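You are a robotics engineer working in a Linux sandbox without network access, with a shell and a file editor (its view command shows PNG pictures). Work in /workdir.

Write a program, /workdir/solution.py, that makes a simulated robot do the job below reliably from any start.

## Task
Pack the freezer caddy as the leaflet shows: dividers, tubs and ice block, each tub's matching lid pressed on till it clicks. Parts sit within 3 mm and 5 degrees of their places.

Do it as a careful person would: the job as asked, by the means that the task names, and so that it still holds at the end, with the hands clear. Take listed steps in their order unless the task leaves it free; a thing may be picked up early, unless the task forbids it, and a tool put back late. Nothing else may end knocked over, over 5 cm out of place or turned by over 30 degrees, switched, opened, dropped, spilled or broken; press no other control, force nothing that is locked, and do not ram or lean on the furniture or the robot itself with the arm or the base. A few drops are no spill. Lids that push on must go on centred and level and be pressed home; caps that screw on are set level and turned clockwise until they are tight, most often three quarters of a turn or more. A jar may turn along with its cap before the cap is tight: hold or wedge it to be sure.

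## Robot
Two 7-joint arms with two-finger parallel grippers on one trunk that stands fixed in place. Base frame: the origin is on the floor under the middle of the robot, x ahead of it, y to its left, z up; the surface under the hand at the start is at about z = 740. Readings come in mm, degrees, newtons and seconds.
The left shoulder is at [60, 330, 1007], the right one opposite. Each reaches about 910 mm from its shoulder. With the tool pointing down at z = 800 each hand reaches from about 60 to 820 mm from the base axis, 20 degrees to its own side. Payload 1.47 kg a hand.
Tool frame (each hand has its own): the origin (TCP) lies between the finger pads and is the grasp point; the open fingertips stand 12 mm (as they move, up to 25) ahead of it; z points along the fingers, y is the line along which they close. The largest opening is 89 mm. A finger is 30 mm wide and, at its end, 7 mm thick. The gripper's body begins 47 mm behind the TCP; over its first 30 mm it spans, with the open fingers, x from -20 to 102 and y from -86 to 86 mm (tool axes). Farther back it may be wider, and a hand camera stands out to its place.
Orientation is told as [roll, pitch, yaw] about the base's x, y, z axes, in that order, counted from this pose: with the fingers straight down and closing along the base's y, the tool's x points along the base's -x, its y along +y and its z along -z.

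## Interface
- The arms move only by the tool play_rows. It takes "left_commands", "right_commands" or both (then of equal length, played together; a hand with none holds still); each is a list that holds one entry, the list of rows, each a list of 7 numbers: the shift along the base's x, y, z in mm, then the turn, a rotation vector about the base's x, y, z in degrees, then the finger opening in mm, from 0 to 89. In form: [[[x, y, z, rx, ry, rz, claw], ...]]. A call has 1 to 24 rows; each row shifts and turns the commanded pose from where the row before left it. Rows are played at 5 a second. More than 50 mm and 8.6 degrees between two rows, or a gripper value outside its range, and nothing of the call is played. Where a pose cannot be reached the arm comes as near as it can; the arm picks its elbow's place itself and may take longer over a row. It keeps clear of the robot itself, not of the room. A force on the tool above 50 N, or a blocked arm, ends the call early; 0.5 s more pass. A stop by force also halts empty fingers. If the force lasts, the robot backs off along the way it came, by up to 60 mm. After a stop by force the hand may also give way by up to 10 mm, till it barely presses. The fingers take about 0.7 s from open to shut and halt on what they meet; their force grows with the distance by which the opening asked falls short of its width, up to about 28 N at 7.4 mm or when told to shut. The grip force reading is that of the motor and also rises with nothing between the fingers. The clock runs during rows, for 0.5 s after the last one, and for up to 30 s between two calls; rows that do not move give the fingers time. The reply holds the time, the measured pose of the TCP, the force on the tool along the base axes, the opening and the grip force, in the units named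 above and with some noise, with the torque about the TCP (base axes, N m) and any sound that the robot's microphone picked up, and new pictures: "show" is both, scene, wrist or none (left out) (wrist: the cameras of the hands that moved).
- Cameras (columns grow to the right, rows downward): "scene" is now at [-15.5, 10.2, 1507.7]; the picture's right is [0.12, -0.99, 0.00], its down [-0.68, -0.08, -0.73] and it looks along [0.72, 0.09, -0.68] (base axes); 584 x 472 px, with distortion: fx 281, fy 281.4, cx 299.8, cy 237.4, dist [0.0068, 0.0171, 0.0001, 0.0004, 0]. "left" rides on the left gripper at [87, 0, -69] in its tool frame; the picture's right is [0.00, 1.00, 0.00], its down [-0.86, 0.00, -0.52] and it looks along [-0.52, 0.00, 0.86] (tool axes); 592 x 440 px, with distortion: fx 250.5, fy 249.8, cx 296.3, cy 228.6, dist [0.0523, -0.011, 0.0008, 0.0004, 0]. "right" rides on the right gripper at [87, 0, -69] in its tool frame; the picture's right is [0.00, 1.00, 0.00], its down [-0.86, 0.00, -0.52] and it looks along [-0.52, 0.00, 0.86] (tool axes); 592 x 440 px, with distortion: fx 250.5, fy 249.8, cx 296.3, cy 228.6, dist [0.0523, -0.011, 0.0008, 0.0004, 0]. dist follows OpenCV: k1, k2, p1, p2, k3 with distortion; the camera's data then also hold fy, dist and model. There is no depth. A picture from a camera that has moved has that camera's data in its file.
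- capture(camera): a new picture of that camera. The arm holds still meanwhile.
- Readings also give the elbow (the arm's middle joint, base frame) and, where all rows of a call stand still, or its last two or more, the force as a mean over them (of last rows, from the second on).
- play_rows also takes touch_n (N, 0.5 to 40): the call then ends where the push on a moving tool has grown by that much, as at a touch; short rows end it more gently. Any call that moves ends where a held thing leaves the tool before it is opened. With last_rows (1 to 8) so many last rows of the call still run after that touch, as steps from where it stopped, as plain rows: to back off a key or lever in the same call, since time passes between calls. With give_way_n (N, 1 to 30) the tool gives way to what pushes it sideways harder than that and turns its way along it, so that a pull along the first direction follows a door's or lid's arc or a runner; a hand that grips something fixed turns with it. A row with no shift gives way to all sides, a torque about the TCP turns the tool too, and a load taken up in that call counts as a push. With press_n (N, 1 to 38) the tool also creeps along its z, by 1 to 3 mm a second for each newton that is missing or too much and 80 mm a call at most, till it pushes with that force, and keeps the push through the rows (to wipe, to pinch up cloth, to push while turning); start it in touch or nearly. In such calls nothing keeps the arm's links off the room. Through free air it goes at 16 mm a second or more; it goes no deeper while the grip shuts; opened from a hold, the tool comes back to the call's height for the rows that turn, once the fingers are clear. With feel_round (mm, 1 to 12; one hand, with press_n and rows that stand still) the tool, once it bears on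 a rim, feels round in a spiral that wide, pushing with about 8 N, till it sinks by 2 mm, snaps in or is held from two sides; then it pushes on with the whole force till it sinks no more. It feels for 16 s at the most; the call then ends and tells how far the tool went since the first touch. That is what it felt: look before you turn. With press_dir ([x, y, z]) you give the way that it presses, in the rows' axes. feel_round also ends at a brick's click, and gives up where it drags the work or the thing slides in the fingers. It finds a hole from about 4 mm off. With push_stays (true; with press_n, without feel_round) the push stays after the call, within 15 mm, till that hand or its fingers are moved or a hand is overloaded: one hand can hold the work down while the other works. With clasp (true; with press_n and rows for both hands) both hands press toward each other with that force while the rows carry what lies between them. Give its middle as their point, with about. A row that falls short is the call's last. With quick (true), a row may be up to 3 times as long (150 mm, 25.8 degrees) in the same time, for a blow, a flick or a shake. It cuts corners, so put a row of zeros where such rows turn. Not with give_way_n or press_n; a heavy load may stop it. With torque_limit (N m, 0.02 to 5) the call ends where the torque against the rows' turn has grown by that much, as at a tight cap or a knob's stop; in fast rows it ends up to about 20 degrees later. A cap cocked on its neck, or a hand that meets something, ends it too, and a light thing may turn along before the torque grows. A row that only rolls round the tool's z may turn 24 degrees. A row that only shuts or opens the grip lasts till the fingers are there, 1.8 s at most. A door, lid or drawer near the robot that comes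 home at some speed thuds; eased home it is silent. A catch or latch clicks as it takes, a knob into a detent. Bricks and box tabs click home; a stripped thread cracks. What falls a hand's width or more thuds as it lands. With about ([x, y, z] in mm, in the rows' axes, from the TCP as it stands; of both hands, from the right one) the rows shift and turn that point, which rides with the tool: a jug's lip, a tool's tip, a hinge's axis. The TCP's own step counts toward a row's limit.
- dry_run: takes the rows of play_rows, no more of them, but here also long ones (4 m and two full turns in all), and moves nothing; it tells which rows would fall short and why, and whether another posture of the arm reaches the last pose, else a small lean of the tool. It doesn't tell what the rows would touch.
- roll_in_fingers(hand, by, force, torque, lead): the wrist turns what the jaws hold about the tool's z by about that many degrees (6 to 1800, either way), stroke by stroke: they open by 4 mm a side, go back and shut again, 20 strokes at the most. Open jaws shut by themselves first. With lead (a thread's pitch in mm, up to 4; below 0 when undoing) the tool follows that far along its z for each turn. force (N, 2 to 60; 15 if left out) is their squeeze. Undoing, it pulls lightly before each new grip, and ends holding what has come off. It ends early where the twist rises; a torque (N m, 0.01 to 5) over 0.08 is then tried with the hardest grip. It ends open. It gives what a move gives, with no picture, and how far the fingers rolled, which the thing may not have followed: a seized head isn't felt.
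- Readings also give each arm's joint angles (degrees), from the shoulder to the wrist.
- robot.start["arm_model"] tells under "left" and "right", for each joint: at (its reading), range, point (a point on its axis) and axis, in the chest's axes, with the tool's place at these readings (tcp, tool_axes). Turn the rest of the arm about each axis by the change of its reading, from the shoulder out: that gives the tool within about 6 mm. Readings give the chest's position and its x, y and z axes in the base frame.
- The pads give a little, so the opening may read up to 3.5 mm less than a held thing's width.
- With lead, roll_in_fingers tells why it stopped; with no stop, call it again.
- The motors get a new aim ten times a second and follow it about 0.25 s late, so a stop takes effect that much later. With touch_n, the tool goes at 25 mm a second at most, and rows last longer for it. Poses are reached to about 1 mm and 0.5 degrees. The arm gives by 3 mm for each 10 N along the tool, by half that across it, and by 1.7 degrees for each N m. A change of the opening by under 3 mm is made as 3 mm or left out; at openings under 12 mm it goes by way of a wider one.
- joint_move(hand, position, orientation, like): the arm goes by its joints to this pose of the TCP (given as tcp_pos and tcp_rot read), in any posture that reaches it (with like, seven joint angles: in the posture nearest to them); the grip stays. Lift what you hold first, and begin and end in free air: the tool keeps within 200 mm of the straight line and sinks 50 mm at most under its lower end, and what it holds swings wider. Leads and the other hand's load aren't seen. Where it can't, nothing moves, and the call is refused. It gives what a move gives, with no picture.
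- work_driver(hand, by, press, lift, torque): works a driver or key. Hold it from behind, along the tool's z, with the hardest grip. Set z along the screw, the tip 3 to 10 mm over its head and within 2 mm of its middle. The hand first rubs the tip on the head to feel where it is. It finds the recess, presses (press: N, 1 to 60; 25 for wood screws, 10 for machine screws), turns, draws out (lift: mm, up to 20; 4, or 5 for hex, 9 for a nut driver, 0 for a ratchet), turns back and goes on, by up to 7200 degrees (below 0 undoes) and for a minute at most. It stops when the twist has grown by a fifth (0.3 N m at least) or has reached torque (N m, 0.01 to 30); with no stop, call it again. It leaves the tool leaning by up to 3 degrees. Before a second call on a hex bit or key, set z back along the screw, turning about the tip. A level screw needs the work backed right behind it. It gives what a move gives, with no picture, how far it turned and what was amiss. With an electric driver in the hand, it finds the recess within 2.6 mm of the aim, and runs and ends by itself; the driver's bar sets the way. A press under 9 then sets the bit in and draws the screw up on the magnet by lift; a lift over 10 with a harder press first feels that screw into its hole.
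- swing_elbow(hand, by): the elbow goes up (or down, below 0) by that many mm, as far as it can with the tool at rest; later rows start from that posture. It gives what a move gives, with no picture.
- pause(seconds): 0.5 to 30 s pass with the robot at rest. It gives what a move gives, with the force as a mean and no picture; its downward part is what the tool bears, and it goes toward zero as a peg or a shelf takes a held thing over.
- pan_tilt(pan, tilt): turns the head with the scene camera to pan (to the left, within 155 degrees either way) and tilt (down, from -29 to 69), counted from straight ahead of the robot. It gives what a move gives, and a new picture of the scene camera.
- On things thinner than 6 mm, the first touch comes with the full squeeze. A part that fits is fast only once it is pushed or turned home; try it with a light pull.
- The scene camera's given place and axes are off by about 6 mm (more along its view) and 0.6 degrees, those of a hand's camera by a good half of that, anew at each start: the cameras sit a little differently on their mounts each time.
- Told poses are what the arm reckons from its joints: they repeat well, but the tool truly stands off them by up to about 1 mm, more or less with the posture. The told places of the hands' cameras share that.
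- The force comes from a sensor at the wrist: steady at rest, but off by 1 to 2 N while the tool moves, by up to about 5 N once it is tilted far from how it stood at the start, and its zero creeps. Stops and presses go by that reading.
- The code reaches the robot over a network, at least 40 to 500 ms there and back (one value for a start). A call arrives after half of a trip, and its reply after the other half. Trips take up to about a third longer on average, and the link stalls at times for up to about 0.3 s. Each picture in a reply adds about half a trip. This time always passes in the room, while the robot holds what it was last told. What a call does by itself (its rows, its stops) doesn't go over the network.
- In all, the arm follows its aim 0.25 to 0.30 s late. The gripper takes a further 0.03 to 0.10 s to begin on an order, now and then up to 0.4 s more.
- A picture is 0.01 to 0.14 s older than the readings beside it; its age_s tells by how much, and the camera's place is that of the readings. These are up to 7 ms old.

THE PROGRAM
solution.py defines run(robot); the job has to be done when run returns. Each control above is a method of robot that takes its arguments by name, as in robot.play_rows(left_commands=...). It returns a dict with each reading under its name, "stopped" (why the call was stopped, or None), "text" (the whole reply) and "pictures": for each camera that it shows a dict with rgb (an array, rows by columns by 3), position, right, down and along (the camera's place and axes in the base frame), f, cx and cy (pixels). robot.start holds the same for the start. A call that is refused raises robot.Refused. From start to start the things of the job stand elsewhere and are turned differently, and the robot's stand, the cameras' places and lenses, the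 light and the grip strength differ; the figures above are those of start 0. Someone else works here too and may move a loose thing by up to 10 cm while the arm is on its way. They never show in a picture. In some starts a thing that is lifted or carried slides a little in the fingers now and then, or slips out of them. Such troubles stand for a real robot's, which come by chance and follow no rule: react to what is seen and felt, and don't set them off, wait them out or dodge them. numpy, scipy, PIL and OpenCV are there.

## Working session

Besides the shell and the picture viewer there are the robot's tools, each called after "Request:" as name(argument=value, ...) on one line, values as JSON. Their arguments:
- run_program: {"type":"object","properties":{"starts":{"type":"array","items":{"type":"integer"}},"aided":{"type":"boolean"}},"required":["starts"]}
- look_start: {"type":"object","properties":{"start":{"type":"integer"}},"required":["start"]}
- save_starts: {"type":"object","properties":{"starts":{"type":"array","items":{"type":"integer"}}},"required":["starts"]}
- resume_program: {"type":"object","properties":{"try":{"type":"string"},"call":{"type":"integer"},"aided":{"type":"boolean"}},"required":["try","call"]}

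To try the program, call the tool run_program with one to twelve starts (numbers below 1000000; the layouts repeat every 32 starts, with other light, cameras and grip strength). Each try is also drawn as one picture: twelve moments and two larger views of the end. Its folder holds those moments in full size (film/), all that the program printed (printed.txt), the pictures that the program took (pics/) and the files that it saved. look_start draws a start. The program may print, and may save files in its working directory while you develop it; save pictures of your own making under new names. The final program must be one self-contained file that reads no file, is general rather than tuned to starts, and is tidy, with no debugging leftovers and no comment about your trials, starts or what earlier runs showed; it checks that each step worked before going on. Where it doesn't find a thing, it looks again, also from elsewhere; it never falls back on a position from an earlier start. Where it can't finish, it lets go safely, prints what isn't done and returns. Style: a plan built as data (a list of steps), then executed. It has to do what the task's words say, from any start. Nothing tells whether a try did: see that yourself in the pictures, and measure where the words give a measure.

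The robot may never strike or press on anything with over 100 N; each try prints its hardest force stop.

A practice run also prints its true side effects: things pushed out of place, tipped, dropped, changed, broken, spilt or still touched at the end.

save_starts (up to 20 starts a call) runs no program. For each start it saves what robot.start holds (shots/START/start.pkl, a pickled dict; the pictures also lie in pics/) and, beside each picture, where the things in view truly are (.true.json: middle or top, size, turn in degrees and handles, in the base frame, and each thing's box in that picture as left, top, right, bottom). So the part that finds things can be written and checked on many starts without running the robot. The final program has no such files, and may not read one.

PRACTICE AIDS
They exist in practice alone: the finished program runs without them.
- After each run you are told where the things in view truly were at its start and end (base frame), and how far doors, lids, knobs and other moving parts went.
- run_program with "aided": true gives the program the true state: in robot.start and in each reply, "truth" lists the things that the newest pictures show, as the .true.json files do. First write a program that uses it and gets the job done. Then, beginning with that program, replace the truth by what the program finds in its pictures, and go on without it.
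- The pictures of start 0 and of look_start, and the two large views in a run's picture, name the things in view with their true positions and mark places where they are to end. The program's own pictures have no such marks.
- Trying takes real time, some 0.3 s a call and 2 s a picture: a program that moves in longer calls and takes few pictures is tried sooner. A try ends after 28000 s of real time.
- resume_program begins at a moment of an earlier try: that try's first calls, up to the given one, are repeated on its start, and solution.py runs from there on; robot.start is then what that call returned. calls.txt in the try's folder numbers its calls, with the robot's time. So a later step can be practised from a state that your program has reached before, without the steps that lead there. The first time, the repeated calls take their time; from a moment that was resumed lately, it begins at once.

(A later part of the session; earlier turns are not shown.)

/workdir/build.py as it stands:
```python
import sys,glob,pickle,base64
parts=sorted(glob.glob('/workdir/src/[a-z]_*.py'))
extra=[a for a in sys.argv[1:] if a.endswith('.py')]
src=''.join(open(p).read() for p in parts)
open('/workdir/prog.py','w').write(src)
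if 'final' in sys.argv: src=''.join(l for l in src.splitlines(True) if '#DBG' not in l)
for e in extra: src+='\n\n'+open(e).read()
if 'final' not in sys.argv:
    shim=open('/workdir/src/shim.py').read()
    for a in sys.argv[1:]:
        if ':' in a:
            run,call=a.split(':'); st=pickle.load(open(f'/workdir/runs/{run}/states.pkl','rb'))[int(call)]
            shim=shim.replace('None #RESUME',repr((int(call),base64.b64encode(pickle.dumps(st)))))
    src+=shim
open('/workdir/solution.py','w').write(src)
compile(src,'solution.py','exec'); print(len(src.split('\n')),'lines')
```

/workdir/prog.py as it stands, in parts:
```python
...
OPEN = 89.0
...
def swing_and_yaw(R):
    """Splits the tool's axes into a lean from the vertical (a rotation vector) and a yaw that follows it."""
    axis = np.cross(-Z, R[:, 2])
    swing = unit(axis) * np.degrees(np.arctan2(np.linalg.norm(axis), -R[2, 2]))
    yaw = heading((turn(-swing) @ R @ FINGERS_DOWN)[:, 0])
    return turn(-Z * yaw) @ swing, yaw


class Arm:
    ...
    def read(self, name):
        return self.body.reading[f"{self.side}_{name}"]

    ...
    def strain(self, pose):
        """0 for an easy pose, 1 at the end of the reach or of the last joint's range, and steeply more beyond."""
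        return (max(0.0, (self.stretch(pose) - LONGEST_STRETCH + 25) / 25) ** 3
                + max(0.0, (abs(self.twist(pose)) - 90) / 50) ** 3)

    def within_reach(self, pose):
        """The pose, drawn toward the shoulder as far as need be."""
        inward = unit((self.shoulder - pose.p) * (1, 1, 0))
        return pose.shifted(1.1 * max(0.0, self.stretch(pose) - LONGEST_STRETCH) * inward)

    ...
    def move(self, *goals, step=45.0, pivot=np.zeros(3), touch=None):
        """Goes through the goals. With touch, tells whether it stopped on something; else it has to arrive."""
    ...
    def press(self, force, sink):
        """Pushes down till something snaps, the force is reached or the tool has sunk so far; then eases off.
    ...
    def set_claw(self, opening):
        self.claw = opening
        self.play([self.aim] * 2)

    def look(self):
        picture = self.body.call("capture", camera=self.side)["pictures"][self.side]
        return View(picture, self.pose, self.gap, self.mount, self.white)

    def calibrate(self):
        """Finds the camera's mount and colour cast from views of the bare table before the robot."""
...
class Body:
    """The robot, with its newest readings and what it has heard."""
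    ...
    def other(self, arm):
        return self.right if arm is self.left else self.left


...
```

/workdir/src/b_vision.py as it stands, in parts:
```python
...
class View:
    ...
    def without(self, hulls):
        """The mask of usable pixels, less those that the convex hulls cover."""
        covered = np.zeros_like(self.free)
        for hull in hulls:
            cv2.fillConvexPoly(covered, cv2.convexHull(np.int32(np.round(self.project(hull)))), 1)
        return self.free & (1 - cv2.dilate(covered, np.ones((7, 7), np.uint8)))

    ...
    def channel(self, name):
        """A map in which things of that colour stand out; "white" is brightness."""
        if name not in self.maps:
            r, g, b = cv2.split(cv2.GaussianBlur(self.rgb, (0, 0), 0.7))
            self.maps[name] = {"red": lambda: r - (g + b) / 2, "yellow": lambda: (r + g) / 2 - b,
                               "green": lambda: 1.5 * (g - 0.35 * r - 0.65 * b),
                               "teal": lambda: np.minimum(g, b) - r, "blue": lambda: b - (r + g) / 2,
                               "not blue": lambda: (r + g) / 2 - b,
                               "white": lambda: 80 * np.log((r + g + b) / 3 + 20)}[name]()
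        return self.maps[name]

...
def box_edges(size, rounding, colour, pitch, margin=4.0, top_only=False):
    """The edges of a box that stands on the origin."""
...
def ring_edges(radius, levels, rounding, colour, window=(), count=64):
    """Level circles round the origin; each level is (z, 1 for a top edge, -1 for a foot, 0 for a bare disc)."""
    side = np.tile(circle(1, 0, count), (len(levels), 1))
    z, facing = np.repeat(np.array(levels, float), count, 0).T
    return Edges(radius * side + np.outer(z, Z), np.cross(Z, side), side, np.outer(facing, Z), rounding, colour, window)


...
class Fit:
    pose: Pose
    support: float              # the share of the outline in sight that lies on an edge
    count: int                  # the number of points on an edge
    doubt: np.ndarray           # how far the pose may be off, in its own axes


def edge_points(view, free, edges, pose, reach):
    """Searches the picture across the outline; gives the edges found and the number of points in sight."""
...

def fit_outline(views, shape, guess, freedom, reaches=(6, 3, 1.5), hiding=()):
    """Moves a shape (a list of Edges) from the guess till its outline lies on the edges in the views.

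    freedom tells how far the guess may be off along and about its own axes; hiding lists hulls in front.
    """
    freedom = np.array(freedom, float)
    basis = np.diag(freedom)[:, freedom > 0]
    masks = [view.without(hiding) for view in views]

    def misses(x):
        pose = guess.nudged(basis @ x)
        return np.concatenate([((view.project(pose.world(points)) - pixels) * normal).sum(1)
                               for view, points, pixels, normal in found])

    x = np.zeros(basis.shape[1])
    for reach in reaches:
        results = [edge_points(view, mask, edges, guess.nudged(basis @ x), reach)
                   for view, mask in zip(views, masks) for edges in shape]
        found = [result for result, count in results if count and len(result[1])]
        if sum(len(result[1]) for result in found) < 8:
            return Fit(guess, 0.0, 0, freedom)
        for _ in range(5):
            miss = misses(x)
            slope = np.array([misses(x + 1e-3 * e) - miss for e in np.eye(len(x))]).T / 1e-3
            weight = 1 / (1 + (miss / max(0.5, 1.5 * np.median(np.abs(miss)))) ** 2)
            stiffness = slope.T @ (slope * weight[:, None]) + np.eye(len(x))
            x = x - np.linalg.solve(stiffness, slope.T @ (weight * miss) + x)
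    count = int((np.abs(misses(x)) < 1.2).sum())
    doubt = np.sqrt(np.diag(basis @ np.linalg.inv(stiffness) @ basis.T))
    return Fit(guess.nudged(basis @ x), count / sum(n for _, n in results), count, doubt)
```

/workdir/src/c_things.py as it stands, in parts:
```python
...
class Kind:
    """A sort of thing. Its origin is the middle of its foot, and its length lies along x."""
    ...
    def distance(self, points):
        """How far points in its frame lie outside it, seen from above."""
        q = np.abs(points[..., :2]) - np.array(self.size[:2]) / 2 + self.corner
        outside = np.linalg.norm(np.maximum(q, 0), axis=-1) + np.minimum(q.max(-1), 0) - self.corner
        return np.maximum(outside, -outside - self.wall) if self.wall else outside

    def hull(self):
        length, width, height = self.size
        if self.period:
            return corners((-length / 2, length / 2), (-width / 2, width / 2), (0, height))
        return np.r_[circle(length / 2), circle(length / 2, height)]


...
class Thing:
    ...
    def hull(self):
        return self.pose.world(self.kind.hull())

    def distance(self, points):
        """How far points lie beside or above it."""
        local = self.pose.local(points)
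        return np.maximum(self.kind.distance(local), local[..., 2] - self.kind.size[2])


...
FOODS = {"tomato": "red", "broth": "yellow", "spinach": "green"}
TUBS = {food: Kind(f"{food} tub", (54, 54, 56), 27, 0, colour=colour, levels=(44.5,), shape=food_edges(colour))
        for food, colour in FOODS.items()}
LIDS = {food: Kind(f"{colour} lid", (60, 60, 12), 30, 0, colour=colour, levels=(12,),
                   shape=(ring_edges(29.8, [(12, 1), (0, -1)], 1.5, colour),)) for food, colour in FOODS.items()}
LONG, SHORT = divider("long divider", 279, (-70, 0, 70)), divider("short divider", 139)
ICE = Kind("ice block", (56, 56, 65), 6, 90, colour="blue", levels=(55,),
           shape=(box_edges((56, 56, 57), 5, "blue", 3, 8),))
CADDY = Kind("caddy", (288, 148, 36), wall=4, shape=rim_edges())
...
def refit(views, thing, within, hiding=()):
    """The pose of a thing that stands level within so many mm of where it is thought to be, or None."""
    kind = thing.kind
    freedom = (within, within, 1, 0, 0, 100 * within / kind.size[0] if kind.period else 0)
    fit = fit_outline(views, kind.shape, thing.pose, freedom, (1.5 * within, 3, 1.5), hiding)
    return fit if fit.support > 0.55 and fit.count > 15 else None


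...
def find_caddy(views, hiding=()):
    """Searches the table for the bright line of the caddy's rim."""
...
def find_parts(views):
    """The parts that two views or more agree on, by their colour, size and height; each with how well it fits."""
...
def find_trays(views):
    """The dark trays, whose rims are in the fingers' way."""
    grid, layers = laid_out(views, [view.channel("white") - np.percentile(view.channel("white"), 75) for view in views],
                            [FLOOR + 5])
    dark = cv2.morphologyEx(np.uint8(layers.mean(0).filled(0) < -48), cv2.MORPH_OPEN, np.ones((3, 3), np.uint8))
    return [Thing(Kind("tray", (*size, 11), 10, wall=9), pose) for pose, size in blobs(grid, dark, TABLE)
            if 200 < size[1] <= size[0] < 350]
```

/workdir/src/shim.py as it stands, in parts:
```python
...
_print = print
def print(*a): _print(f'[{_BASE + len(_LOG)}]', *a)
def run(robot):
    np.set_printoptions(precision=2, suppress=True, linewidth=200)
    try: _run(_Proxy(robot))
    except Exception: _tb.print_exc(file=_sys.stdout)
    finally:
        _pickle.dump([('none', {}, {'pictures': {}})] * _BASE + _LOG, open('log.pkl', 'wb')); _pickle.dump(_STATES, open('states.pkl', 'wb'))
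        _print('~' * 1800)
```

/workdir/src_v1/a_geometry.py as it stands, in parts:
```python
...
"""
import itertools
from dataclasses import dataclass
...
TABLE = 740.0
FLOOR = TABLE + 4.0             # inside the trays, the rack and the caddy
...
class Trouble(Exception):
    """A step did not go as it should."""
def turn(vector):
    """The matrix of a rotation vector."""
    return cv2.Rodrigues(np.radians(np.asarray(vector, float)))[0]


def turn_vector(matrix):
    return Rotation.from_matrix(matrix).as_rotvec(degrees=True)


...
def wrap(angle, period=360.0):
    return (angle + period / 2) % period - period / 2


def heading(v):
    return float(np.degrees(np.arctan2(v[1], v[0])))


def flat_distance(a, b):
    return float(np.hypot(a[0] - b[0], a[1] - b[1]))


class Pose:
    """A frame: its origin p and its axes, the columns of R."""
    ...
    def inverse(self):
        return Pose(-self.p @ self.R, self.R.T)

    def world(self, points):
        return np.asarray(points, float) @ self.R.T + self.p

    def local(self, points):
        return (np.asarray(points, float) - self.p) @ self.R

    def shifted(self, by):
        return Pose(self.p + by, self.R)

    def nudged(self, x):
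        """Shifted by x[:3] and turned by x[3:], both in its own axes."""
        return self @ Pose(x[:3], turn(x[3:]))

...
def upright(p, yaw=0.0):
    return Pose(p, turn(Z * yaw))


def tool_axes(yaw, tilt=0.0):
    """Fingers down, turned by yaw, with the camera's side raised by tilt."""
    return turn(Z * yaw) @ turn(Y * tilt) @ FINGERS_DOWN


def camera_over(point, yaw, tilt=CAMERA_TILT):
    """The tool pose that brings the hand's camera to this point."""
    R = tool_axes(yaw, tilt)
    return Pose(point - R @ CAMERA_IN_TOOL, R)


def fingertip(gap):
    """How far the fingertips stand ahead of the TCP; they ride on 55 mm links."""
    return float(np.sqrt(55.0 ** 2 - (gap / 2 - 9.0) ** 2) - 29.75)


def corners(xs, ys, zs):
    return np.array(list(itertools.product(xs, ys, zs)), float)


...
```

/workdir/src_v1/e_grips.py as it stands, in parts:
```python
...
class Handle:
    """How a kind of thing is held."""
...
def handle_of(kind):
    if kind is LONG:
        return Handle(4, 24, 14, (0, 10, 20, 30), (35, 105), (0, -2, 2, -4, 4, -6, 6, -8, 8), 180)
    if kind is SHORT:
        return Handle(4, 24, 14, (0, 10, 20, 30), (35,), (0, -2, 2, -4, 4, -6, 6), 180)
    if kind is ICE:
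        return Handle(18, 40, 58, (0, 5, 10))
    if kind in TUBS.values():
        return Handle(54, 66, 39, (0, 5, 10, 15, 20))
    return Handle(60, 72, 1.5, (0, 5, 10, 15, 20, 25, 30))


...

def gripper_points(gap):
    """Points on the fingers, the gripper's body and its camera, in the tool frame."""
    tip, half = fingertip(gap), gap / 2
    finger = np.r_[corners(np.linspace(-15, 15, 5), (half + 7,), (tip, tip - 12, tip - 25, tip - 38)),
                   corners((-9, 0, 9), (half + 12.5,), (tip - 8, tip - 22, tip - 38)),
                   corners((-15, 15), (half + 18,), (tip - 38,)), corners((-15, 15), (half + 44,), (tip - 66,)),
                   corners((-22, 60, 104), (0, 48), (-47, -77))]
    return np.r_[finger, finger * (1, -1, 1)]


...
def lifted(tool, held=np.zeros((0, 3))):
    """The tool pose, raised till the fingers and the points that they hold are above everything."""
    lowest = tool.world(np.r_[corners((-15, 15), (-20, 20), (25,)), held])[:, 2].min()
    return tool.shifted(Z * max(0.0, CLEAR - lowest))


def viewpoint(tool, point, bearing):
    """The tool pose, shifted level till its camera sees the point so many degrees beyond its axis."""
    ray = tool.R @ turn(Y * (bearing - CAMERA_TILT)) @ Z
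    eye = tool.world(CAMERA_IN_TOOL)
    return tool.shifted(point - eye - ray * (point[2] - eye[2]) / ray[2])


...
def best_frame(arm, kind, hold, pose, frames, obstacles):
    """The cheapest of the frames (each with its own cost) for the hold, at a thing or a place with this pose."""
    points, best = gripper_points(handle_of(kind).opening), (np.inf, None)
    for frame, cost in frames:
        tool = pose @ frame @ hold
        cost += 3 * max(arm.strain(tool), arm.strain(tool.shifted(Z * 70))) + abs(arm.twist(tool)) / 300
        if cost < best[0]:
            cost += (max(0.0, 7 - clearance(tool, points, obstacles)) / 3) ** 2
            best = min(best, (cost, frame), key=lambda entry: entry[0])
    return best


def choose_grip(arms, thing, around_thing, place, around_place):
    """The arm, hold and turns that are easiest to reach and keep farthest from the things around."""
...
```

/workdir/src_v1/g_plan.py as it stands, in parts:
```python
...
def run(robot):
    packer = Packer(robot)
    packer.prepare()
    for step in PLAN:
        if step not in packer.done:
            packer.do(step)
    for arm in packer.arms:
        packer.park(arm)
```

View /workdir/view/a.png

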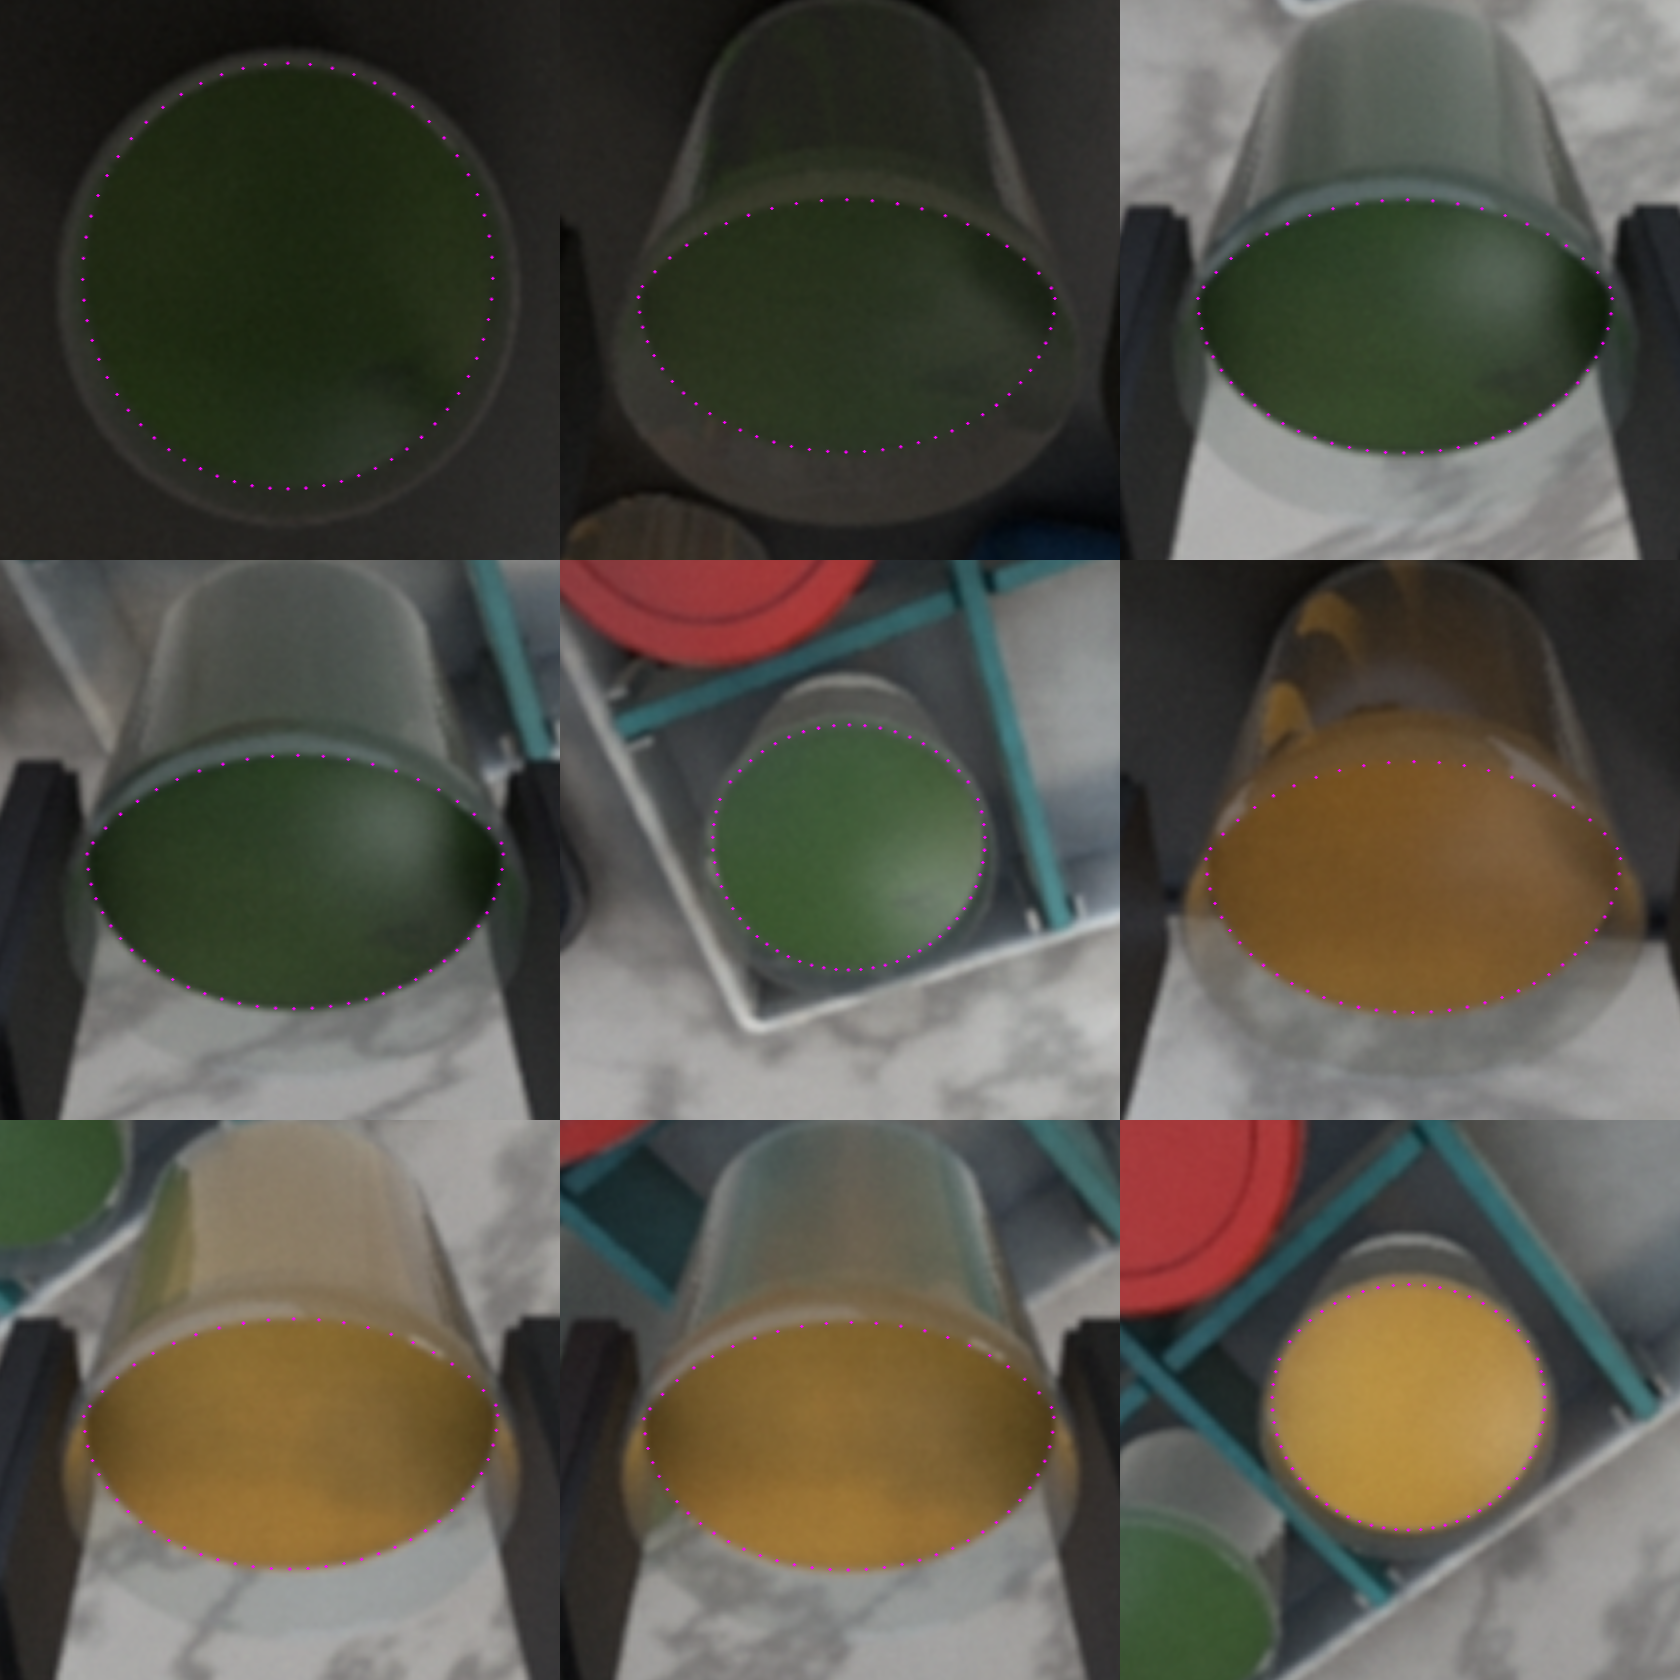

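```bash
cd /workdir && python3 - <<'E'
s=open('src/b_vision.py').read()
s=s.replace('''                               "not blue": lambda: (r + g) / 2 - b,
''','')
s=s.replace('''def fit_outline(views, shape, guess, freedom, reaches=(6, 3, 1.5), hiding=()):
    """Moves a shape (a list of Edges) from the guess till its outline lies on the edges in the views.

    freedom tells how far the guess may be off along and about its own axes; hiding lists hulls in front.
    """
    freedom = np.array(freedom, float)
    basis = np.diag(freedom)[:, freedom > 0]
    masks = [view.without(hiding) for view in views]

    def misses(x):
        pose = guess.nudged(basis @ x)
''','''def fit_outline(views, shape, guess, freedom, reaches=(6, 3, 1.5), hiding=(), axes=None):
    """Moves a shape (a list of Edges) from the guess till its outline lies on the edges in the views.

    freedom tells how far the guess may be off along and about the axes (its own, if none are given).
    hiding lists the hulls of things that stand in front.
    """
    freedom, axes = np.array(freedom, float), axes or guess
    basis, offset = np.diag(freedom)[:, freedom > 0], axes.inverse() @ guess
    masks = [view.without(hiding) for view in views]

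    def moved(x):
        return axes.nudged(basis @ x) @ offset

    def misses(x):
        pose = moved(x)
''')
s=s.replace("edge_points(view, mask, edges, guess.nudged(basis @ x), reach)","edge_points(view, mask, edges, moved(x), reach)")
s=s.replace("return Fit(guess, 0.0, 0, freedom)","return Fit(guess, 0.0, 0, 0 * freedom, freedom)")
s=s.replace("return Fit(guess.nudged(basis @ x), count / sum(n for _, n in results), count, doubt)","return Fit(moved(x), count / sum(n for _, n in results), count, basis @ x, doubt)")
s=s.replace('''    doubt: np.ndarray           # how far the pose may be off, in its own axes
''','''    change: np.ndarray          # the shift and turn from the guess
    doubt: np.ndarray           # how far these may be off

    def __bool__(self):
        return self.support > 0.55 and self.count > 15
''')
open('src/b_vision.py','w').write(s)

s=open('src/c_things.py').read()
s=s.replace('''ICE = Kind("ice block", (56, 56, 65), 6, 90, colour="blue", levels=(55,),
           shape=(box_edges((56, 56, 57), 5, "blue", 3, 8),))''','''CLOSED = {food: Kind(f"closed {food} tub", (60, 60, 60), 30, 0, colour=colour, levels=(60,),
                     shape=(ring_edges(29.8, [(60, 1), (48, -1)], 1.5, colour),)) for food, colour in FOODS.items()}
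ICE = Kind("ice block", (56, 56, 65), 7, 90, colour="blue", levels=(54,),
           shape=(box_edges((56, 56, 56), 7, "blue", 3, 9, top_only=True), box_edges((56, 56, 56), 7, "blue", 6, 9)))''')
s=s.replace('''    """The pose of a thing that stands level within so many mm of where it is thought to be, or None."""''','''    """Fits a thing that stands level within so many mm of where it is thought to be."""''')
s=s.replace('''    fit = fit_outline(views, kind.shape, thing.pose, freedom, (1.5 * within, 3, 1.5), hiding)
    return fit if fit.support > 0.55 and fit.count > 15 else None
''','''    return fit_outline(views, kind.shape, thing.pose, freedom, (1.5 * within, 3, 1.5), hiding)
''')
open('src/c_things.py','w').write(s)

s=open('src/e_grips.py').read()
s=s.replace('''        return Handle(18, 40, 58, (0, 5, 10))
''','''        return Handle(16, 36, 57, (0, 5, 10))
''')
s=s.replace('''    return Handle(60, 72, 1.5, (0, 5, 10, 15, 20, 25, 30))''','''    return Handle(60, 72, kind.size[2] - 10.5, (0, 5, 10, 15, 20, 25, 30))''')
s=s.replace('''def gripper_points(gap):
    """Points on the fingers, the gripper's body and its camera, in the tool frame."""
    tip, half = fingertip(gap), gap / 2
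    finger = np.r_[corners(np.linspace(-15, 15, 5), (half + 7,), (tip, tip - 12, tip - 25, tip - 38)),
''','''def gripper_points(handle):
    """Points on the fingers, on the way that they close, and on the gripper's body and camera, in the tool frame."""
    tip, half = fingertip(handle.opening), handle.opening / 2
    finger = np.r_[corners(np.linspace(-15, 15, 5), (half + 7,), (tip, tip - 12, tip - 25, tip - 38)),
                   corners((-15, 0, 15), (half + 1, handle.width / 2 + 2), (fingertip(handle.width),)),
''')
s=s.replace("gripper_points(handle_of(kind).opening)","gripper_points(handle_of(kind))")
open('src/e_grips.py','w').write(s)
E
cat > src/f_packer.py <<'E'


# ---------------------------------------------------------------- skills

LID_SEAT = 48.0                 # of a closed lid's lower edge over its tub's foot
FOOD_UNDER = {lid: food for food, lid in LIDS.items()}


@dataclass(eq=False)
class Step:
    """One part and its place in the caddy, whose x runs to the right and whose y runs to the back."""
    skill: str
    kind: Kind
    x: float
    y: float
    yaw: float = 0.0

    @property
    def pose(self):
        return upright((self.x, self.y, FLOOR - TABLE + (LID_SEAT if self.skill == "cap" else 0)), self.yaw)

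    def __str__(self):
        return f"the {self.kind.name} at {self.x:.0f}, {self.y:.0f} mm from the caddy's middle"


@dataclass
class Load:
    """A thing in a hand."""
    arm: Arm
    kind: Kind
    grasp: Pose                 # the tool's pose in the thing's frame
    origin: Pose                # the tool's pose at which it was gripped

    @property
    def points(self):
        return self.grasp.local(self.kind.hull())

    @property
    def held(self):
        width = handle_of(self.kind).width
        return width - min(3.5, width / 2) < self.arm.gap < width + 2.5

    def locate(self, view):
        """Corrects the grasp by where the hand's camera sees the thing, which may have slid between the pads."""
        guess = view.tool @ self.grasp.inverse()
        pads = upright(view.tool.world(Z * 15), heading(view.tool.R[:, 1]) - 90)
        level, slid = (fit_outline([view], self.kind.shape, guess, freedom, reaches, axes=pads) for freedom, reaches in (
            ((3, 1.5, 0.5, 0, 0, 1.5), (4, 2, 1.5)), ((5, 1.5, 5, 0, 6, 1.5), (8, 4, 2, 1.5))))
        print("   in hand", level.change, round(level.support, 2), level.count, "slid", slid.change, round(slid.support, 2), slid.doubt[[2, 4]]) #DBG
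        if slid and (not level or np.any(np.abs(slid.change[[2, 4]]) > 2.5 + slid.doubt[[2, 4]])):
            self.grasp = slid.pose.inverse() @ view.tool
            print("   SLID") #DBG
        elif level:
            self.grasp = level.pose.shifted(-Z * level.change[2]).inverse() @ view.tool
        else:
            raise Trouble(f"the {self.kind.name} does not lie in the fingers as it should")


def leaflet_behind(divider_pose):
    """The leaflet, which leans back behind the rack."""
    foot = Pose((divider_pose.p[0] + 35, divider_pose.p[1], FLOOR), turn(Y * -60) @ turn(Z * 90))
    return Thing(Kind("leaflet", (430, 330, 10)), foot @ Pose((0, -165, -10)))


class Packer:
    """What is known of the table, and the skills that pack the caddy."""

    def __init__(self, robot, plan):
        self.body, self.plan = Body(robot), plan
        self.arms = (self.body.left, self.body.right)
        self.caddy, self.leaflet, self.load = None, None, None
        self.loose, self.trays, self.done = [], [], []

    def park(self, arm):
        home = Pose((370, 380 * arm.sign, 1000), tool_axes(135 * arm.sign))
        if np.linalg.norm(arm.pose.p - home.p) > 10:
            arm.move(lifted(arm.aim).shifted(Z * 20), home)

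    def use(self, arm):
        self.park(self.body.other(arm))
        return arm

    def prepare(self):
        for arm in self.arms:
            self.use(arm).calibrate()
        self.survey()

    # Looking

    def survey(self):
        """Looks over the table with both hands' cameras, and from other places while something is missing."""
        found, caddies = [], []
        for x, aside, z in ((600, 0, 1090), (530, -40, 1060), (660, 30, 1030)):
            self.trays = []
            for arm, line in zip(self.arms, ((480, 340, 180, 20), (-420, -280, -120, 40))):
                self.use(arm).claw = 10
                views = []
                for y in line:
                    arm.move(camera_over(np.array([x, min(y + aside, 480), z], float), 180))
                    views.append(arm.look())
                found += find_parts(views)
                caddies += filter(None, [find_caddy(views)])
                self.trays += find_trays(views)
            if caddies:
                self.note_caddy(max(caddies, key=lambda fit: fit.count * fit.support).pose)
                self.note_parts(found)
                print("survey", self.caddy.pose.p, self.caddy.pose.yaw, len(self.loose), len(self.trays), self.missing(), [(t.kind.name, *np.int32(t.pose.p[:2]).tolist()) for t in self.loose]) #DBG
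                if not self.missing():
                    return
        if not caddies:
            raise Trouble("the caddy was not found")

    def note_caddy(self, pose):
        ahead = self.caddy.pose.yaw if self.caddy else -90
        self.caddy = Thing(CADDY, upright([*pose.p[:2], TABLE], ahead + wrap(pose.yaw - ahead, 180)))

    def note_parts(self, found):
        self.loose = []
        for _, thing in sorted(found, key=lambda entry: -entry[0]):
            if all(other.distance(thing.pose.p) > 6 for other in self.loose + self.packed()):
                self.loose.append(thing)
                if thing.kind is LONG and not self.leaflet:
                    self.leaflet = leaflet_behind(thing.pose)

    def missing(self):
        needed = Counter(step.kind.name for step in self.plan if step not in self.done)
        return list((needed - Counter(thing.kind.name for thing in self.loose)).elements())

    def packed(self):
        return [Thing(step.kind, self.caddy.pose @ step.pose) for step in self.done]

    def obstacles(self, beside):
        """Everything on the table but the part that stands at that pose."""
        parts = [thing for thing in self.loose + self.packed() if flat_distance(thing.pose.p, beside.p) > 10]
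        return parts + self.trays + [self.caddy] + [self.leaflet] * bool(self.leaflet)

    def spot(self, thing, view, within):
        """Corrects a thing's pose by a view from close by."""
        fit = refit([view], thing, within)
        print("   spot", fit.change[[0, 1, 2, 5]], round(fit.support, 2), fit.count) #DBG
        if not fit or flat_distance(fit.pose.p, thing.pose.p) > 1.7 * within:
            raise Trouble(f"the {thing.kind.name} is not where it was")
        thing.pose = upright([*fit.pose.p[:2], thing.pose.p[2]], fit.pose.yaw)

    def spot_caddy(self, arm, view, hiding):
        """Corrects the caddy's pose by a view, or searches for it. Tells whether it has been moved."""
        before = self.caddy.pose.p
        fit = refit([view], self.caddy, 4, hiding + [thing.hull() for thing in self.packed()])
        print("   caddy", fit.change[[0, 1, 2, 5]], round(fit.support, 2), fit.count, fit.doubt[[0, 1, 5]]) #DBG
        if not fit:
            arm.move(arm.within_reach(arm.aim.shifted(Z * 90)))
            fit = find_caddy([view, arm.look()], [thing.hull() for thing in self.packed()])
        if not fit:
            raise Trouble("the caddy is not where it was")
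        self.note_caddy(fit.pose)
        return flat_distance(before, fit.pose.p) > 8

    # Picking

    def choose(self, step):
        """The part that is easiest to bring to the step's place, and the grip for it."""
        place = self.caddy.pose @ step.pose
        things = [thing for thing in self.loose if thing.kind is step.kind]
        things = [thing for thing in things if flat_distance(thing.pose.p, place.p) < 15] or things
        if not things:
            raise Trouble(f"no {step.kind.name} was found")
        options = [(thing, choose_grip(self.arms, thing, self.obstacles(thing.pose), place, self.obstacles(place)))
                   for thing in things]
        return min(options, key=lambda option: option[1].cost)

    def grip(self, thing, grip):
        """Lowers the open fingers round the thing, makes sure that it is still there, and shuts them."""
        arm, kind, handle = grip.arm, thing.kind, handle_of(thing.kind)
        tool = thing.pose @ grip.pick @ grip.hold
        arm.claw = handle.opening
        arm.move(lifted(tool), tool.shifted(Z * (kind.size[2] - handle.low + 6)))
        if arm.move(tool, step=4, touch=5):
            raise Trouble(f"the fingers met something beside the {kind.name}")
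        self.spot(thing, arm.look(), 3)
        arm.set_claw(max(0.0, handle.width - 12))
        print("   gripped", arm.gap, arm.read("grasp_force"), arm.force, arm.pose.p - tool.p) #DBG
        hold = grip.hold.shifted(Z * (arm.pose.p[2] - tool.p[2]))
        self.load = Load(arm, kind, grip.place @ hold, arm.pose)
        if not self.load.held:
            raise Trouble(f"the {kind.name} is not in the fingers")

    def take(self, step):
        """Looks at a part for the step from close by, grips it and lifts it clear. Gives the arm that holds it."""
        thing, grip = self.choose(step)
        arm, kind, flat = self.use(grip.arm), thing.kind, step.skill == "slot"
        tool = thing.pose @ grip.pick @ grip.hold
        print("   take", arm.side, "cost %.1f" % grip.cost, "at", thing.pose.p, "tilt", *swing_and_yaw(tool.R)) #DBG
        top = np.r_[(tool if flat else thing.pose).p[:2], thing.pose.p[2] + kind.levels[-1]]
        arm.claw = OPEN
        arm.move(lifted(arm.aim), viewpoint(lifted(tool), top, -8 if flat else 18))
        self.spot(thing, arm.look(), 6)
        self.grip(thing, grip)
        self.loose.remove(thing)
        arm.move(arm.aim.shifted(Z * 14), step=5)
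        arm.move(lifted(arm.aim, self.load.points))
        return arm

    # Placing

    def find_place(self, step):
        """Carries the load near its place, and gives that place as the hand's camera sees it."""
        load, arm = self.load, self.load.arm
        for _ in range(3):
            place = self.caddy.pose @ step.pose
            above = lifted(place @ load.grasp, load.points)
            station = above.shifted(Z * 50) if step.skill == "slot" else viewpoint(above, np.r_[place.p[:2], FLOOR + 40], 18)
            arm.move(station, pivot=load.points.mean(0))
            view = arm.look()
            load.locate(view)
            hiding = [view.tool.world(load.points)]
            if not self.spot_caddy(arm, view, hiding):
                break
        place = self.caddy.pose @ step.pose
        if step.skill == "cap":
            tub = Thing(TUBS[FOOD_UNDER[step.kind]], place.shifted(-Z * LID_SEAT))
            fit = refit([view], tub, 4, hiding)
            print("   tub", fit.change[:3], round(fit.support, 2), fit.count) #DBG
            if not fit:
                raise Trouble(f"the {tub.kind.name} is not in its place")
            place = Pose([*fit.pose.p[:2], place.p[2]], place.R)
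        return place

    def set_down(self, step, hover, touch):
        """Lowers the load into its place from that height and lets go. Gives the place."""
        load, arm = self.load, self.load.arm
        for _ in range(3):
            place = self.find_place(step)
            arm.move(lifted(place @ load.grasp, load.points), (place @ load.grasp).shifted(Z * hover))
            load.locate(arm.look())
            tool = place @ load.grasp
            arm.move(tool.shifted(Z * (hover - 1)), tool.shifted(-Z * 1.0), step=3, touch=touch)
            print("   lowered", arm.pose.p - tool.p, turn_vector(arm.pose.R @ tool.R.T), arm.force) #DBG
            if arm.pose.p[2] - tool.p[2] < 4.5:
                self.release()
                return place
            arm.move(lifted(arm.aim, load.points), step=12)
        raise Trouble(f"the {step.kind.name} does not go into its place")

    def release(self):
        arm, kind, handle = self.load.arm, self.load.kind, handle_of(self.load.kind)
        self.load = None
        arm.set_claw(handle.opening)
        arm.move(arm.aim.shifted(Z * (kind.size[2] - handle.low + 12)), step=10)

    def press_lid(self, arm, place):
        """Presses on the lid's middle with shut fingers, as upright as the arm reaches. Tells whether it clicked."""
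        top, yaw = place.p + Z * 12, swing_and_yaw(arm.aim.R)[1]
        tools = [Pose(top, tool_axes(yaw, tilt)) @ Pose((13 * bool(tilt), 0, -fingertip(0))) for tilt in range(0, 35, 5)]
        tool = min(tools, key=lambda tool: arm.strain(tool) + (1 + tool.R[2, 2]) * 20)
        arm.set_claw(0)
        arm.move(tool.shifted(Z * 10))
        touched = arm.move(tool.shifted(-Z * 4), step=2, touch=4)
        print("   tips", touched, arm.pose.p - tool.p, *swing_and_yaw(tool.R)) #DBG
        clicked = touched and arm.pose.p[2] - tool.p[2] < 5 and arm.press(38, 6)
        arm.move(arm.aim.shifted(Z * 15), step=8)
        return clicked

    def inspect(self, step, arm):
        """Looks at the part just placed, and once more from higher up if it is not seen. Gives it as it stands."""
        arm.claw = OPEN
        for height, bearing in ((50, 16), (100, 5)):
            place = self.caddy.pose @ step.pose
            station = viewpoint(lifted(Pose(place.p, arm.aim.R)).shifted(Z * height), np.r_[place.p[:2], FLOOR + 40], bearing)
            if step.skill == "slot":
                station = lifted(arm.aim).shifted(Z * height)
                aside = station.R[:, 1]
                station = station.shifted(60 * aside * np.sign(aside @ (arm.shoulder - station.p)))
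            arm.move(lifted(arm.aim), arm.within_reach(station))
            view = arm.look()
            self.spot_caddy(arm, view, [Thing(step.kind, place).hull()])
            place = self.caddy.pose @ step.pose
            fit = refit([view], Thing(step.kind, place), 4)
            print("   OFF", fit.change[[0, 1, 2, 5]], round(fit.support, 2), fit.count) #DBG
            if fit:
                return Thing(step.kind, upright([*fit.pose.p[:2], place.p[2]], fit.pose.yaw))
        raise Trouble(f"the {step.kind.name} is not seen in its place")

    def centre(self, step, arm):
        """Checks where the part stands, and shifts it while it is off its place."""
        for limit in (1.8, 2.0, 2.2, 2.8):
            thing, place = self.inspect(step, arm), self.caddy.pose @ step.pose
            if flat_distance(thing.pose.p, place.p) < limit and abs(wrap(thing.pose.yaw - place.yaw)) < 1.5 * limit:
                return
            around, shift = self.obstacles(place), place @ thing.pose.inverse()
            self.grip(thing, choose_grip([arm], thing, around, place, around))
            tool = arm.pose
            arm.move(tool.shifted(Z * 2), (shift @ tool).shifted(Z * 2), step=1)
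            arm.move(shift @ tool, step=1, touch=3)
            self.release()
        raise Trouble(f"the {step.kind.name} does not stay in the middle of its place")

    # The skills that the plan names

    def slot(self, step):
        arm = self.take(step)
        self.set_down(step, 41, 6)
        self.inspect(step, arm)
        self.done.append(step)

    def stand(self, step):
        arm = self.take(step)
        self.set_down(step, 41, 4)
        self.centre(step, arm)
        self.done.append(step)

    def cap(self, step):
        for _ in range(3):
            arm = self.take(step)
            if self.press_lid(arm, self.set_down(step, 15, 4)):
                self.done.append(step)
                return self.centre(Step("stand", CLOSED[FOOD_UNDER[step.kind]], step.x, step.y), arm)
            self.loose.append(self.inspect(step, arm))
        raise Trouble(f"the {step.kind.name} does not click")

    # Carrying out a step

    def let_go(self):
        """Puts back what a hand still holds, and raises both hands clear."""
        if self.load and self.load.held:
            arm, tool = self.load.arm, self.load.origin
            arm.move(lifted(arm.aim, self.load.points), lifted(tool, self.load.points), pivot=self.load.points.mean(0))
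            arm.move(tool.shifted(-Z * 1.0), step=4, touch=4)
        if self.load:
            self.release()
        for arm in self.arms:
            if lifted(arm.aim).p[2] > arm.aim.p[2] + 1:
                arm.move(lifted(arm.aim), step=15)

    def do(self, step):
        """Does a step. After a trouble it looks over the table again and begins the step anew."""
        for _ in range(5):
            try:
                return getattr(self, step.skill)(step)
            except Trouble as trouble:
                print(f"Trouble with {step}: {trouble}")
                self.let_go()
                self.survey()
            if step in self.done:
                return
        raise Trouble(f"{step} did not succeed")
E
sed -i 's/^import itertools$/import itertools\nfrom collections import Counter/' src/a_geometry.py
sed -i 's/Packer(robot)/Packer(robot, PLAN)/' src/g_plan.py
python3 - <<'E'
s=open('/workdir/src/shim.py').read()
s=s.replace("_print('~' * 1800)","pass")
s=s.replace("def print(*a): _print(f'[{_BASE + len(_LOG)}]', *a)","_OUT = []\ndef print(*a): _OUT.append(' '.join([f'[{_BASE + len(_LOG)}]', *map(str, a)]))")
s=s.replace("except Exception: _tb.print_exc(file=_sys.stdout)","except Exception: print(_tb.format_exc()); _print(_tb.format_exc()[-200:])")
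s=s.replace("        pass","        open('out.txt', 'w').write('\\n'.join(_OUT) + '\\n'); _print('\\n'.join(l[:130] for l in _OUT if 'Trouble with' in l or 'SLID' in l)[-700:])")
open('/workdir/src/shim.py','w').write(s)
E
tail -12 src/shim.py; python3 build.py; cat > /tmp/a.py <<'E'
from dev import *
import pickle
V=views('012_start0',only=[269,271,275,277,439,441,456,458,518,520,548,550,619,621,626])
class A: gap=60
for i,v in V.items():
    ts=[t for t in v.truth if t['name'] in('tub lid','ice block') or 'frozen' in t['name']]
    t=min(ts,key=lambda t:np.linalg.norm(np.array(t['centre'])-v.tool.world(Z*25)))
    kind={269:LIDS['tomato'],439:TUBS['spinach'],518:LIDS['spinach'],619:ICE}; kind=kind[max(k for k in kind if k<=i)]
    pose=upright(np.r_[t['centre'][:2],t['centre'][2]-kind.size[2]/2],t['yaw'])
    print(i,t['tilt'],end='')
    if i==626: print(refit([v],Thing(ICE,upright((549,-48,744),-88)),4)); continue
    Load(A,kind,pose.inverse()@v.tool,None).locate(v)
E
python3 /tmp/a.py
```

```text
    v = _look(self); _LOG[-1][2]['view'] = (self.side, self.mount, self.white); return v
Arm.look = _look2
_print = print
_OUT = []
def print(*a): _OUT.append(' '.join([f'[{_BASE + len(_LOG)}]', *map(str, a)]))
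def run(robot):
    np.set_printoptions(precision=2, suppress=True, linewidth=200)
    try: _run(_Proxy(robot))
    except Exception: print(_tb.format_exc()); _print(_tb.format_exc()[-200:])
    finally:
        _pickle.dump([('none', {}, {'pictures': {}})] * _BASE + _LOG, open('log.pkl', 'wb')); _pickle.dump(_STATES, open('states.pkl', 'wb'))
        open('out.txt', 'w').write('\n'.join(_OUT) + '\n'); _print('\n'.join(l[:130] for l in _OUT if 'Trouble with' in l or 'SLID' in l)[-700:])
1248 lines
269 0   in hand [-1.42  1.3  -0.59  0.    0.    0.05] 0.86 42 slid [-0.49  1.13 -2.05  0.   -1.55  0.06] 0.88 [0.74 1.01]
271 0   in hand [-1.76  1.26 -0.53  0.    0.    0.06] 0.84 41 slid [-1.5   1.23 -0.96  0.   -0.32  0.06] 0.84 [0.63 0.85]
275 6   in hand [-3.21  1.2   1.63  0.    0.    0.05] 0.47 23 slid [-1.52  0.97 -2.06  0.   -6.87  0.09] 0.86 [0.75 1.19]
   SLID
277 5   in hand [-1.48  0.93  1.08  0.    0.    0.04] 0.45 22 slid [-1.14  0.76 -2.37  0.   -8.31  0.04] 0.76 [0.77 1.38]
   SLID
439 0   in hand [ 1.07  0.33 -0.09  0.    0.   -0.01] 1.0 41 slid [ 2.02  0.28 -1.04  0.   -0.53 -0.01] 1.0 [1.13 0.69]
441 0   in hand [ 0.38  1.5  -0.06  0.    0.   -0.03] 1.0 41 slid [ 1.01  1.51 -0.7   0.   -0.36 -0.03] 1.0 [1.19 0.71]
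456 0   in hand [ 1.35  1.11 -0.61  0.    0.    0.01] 1.0 43 slid [ 2.59  1.16 -2.18  0.   -0.59  0.02] 1.0 [1.09 0.71]
458 1   in hand [ 1.33  1.53 -0.75  0.    0.    0.02] 0.98 43 slid [ 2.04  1.54 -1.7   0.   -0.09  0.02] 1.0 [1.11 0.71]
518 0   in hand [ 1.98  3.08  0.18  0.    0.   -1.29] 0.32 20 slid [-6.85  2.42  4.07  0.   -5.82  0.02] 0.32 [1.51 2.59]Traceback (most recent call last):
  File "/tmp/a.py", line 12, in <module>
    Load(A,kind,pose.inverse()@v.tool,None).locate(v)
    ~~~~~~~~~~~~~~~~~~~~~~~~~~~~~~~~~~~~~~~~~~~~~~^^^
  File "/workdir/prog.py", line 870, in locate
    raise Trouble(f"the {self.kind.name} does not lie in the fingers as it should")
prog.Trouble: the green lid does not lie in the fingers as it should
```

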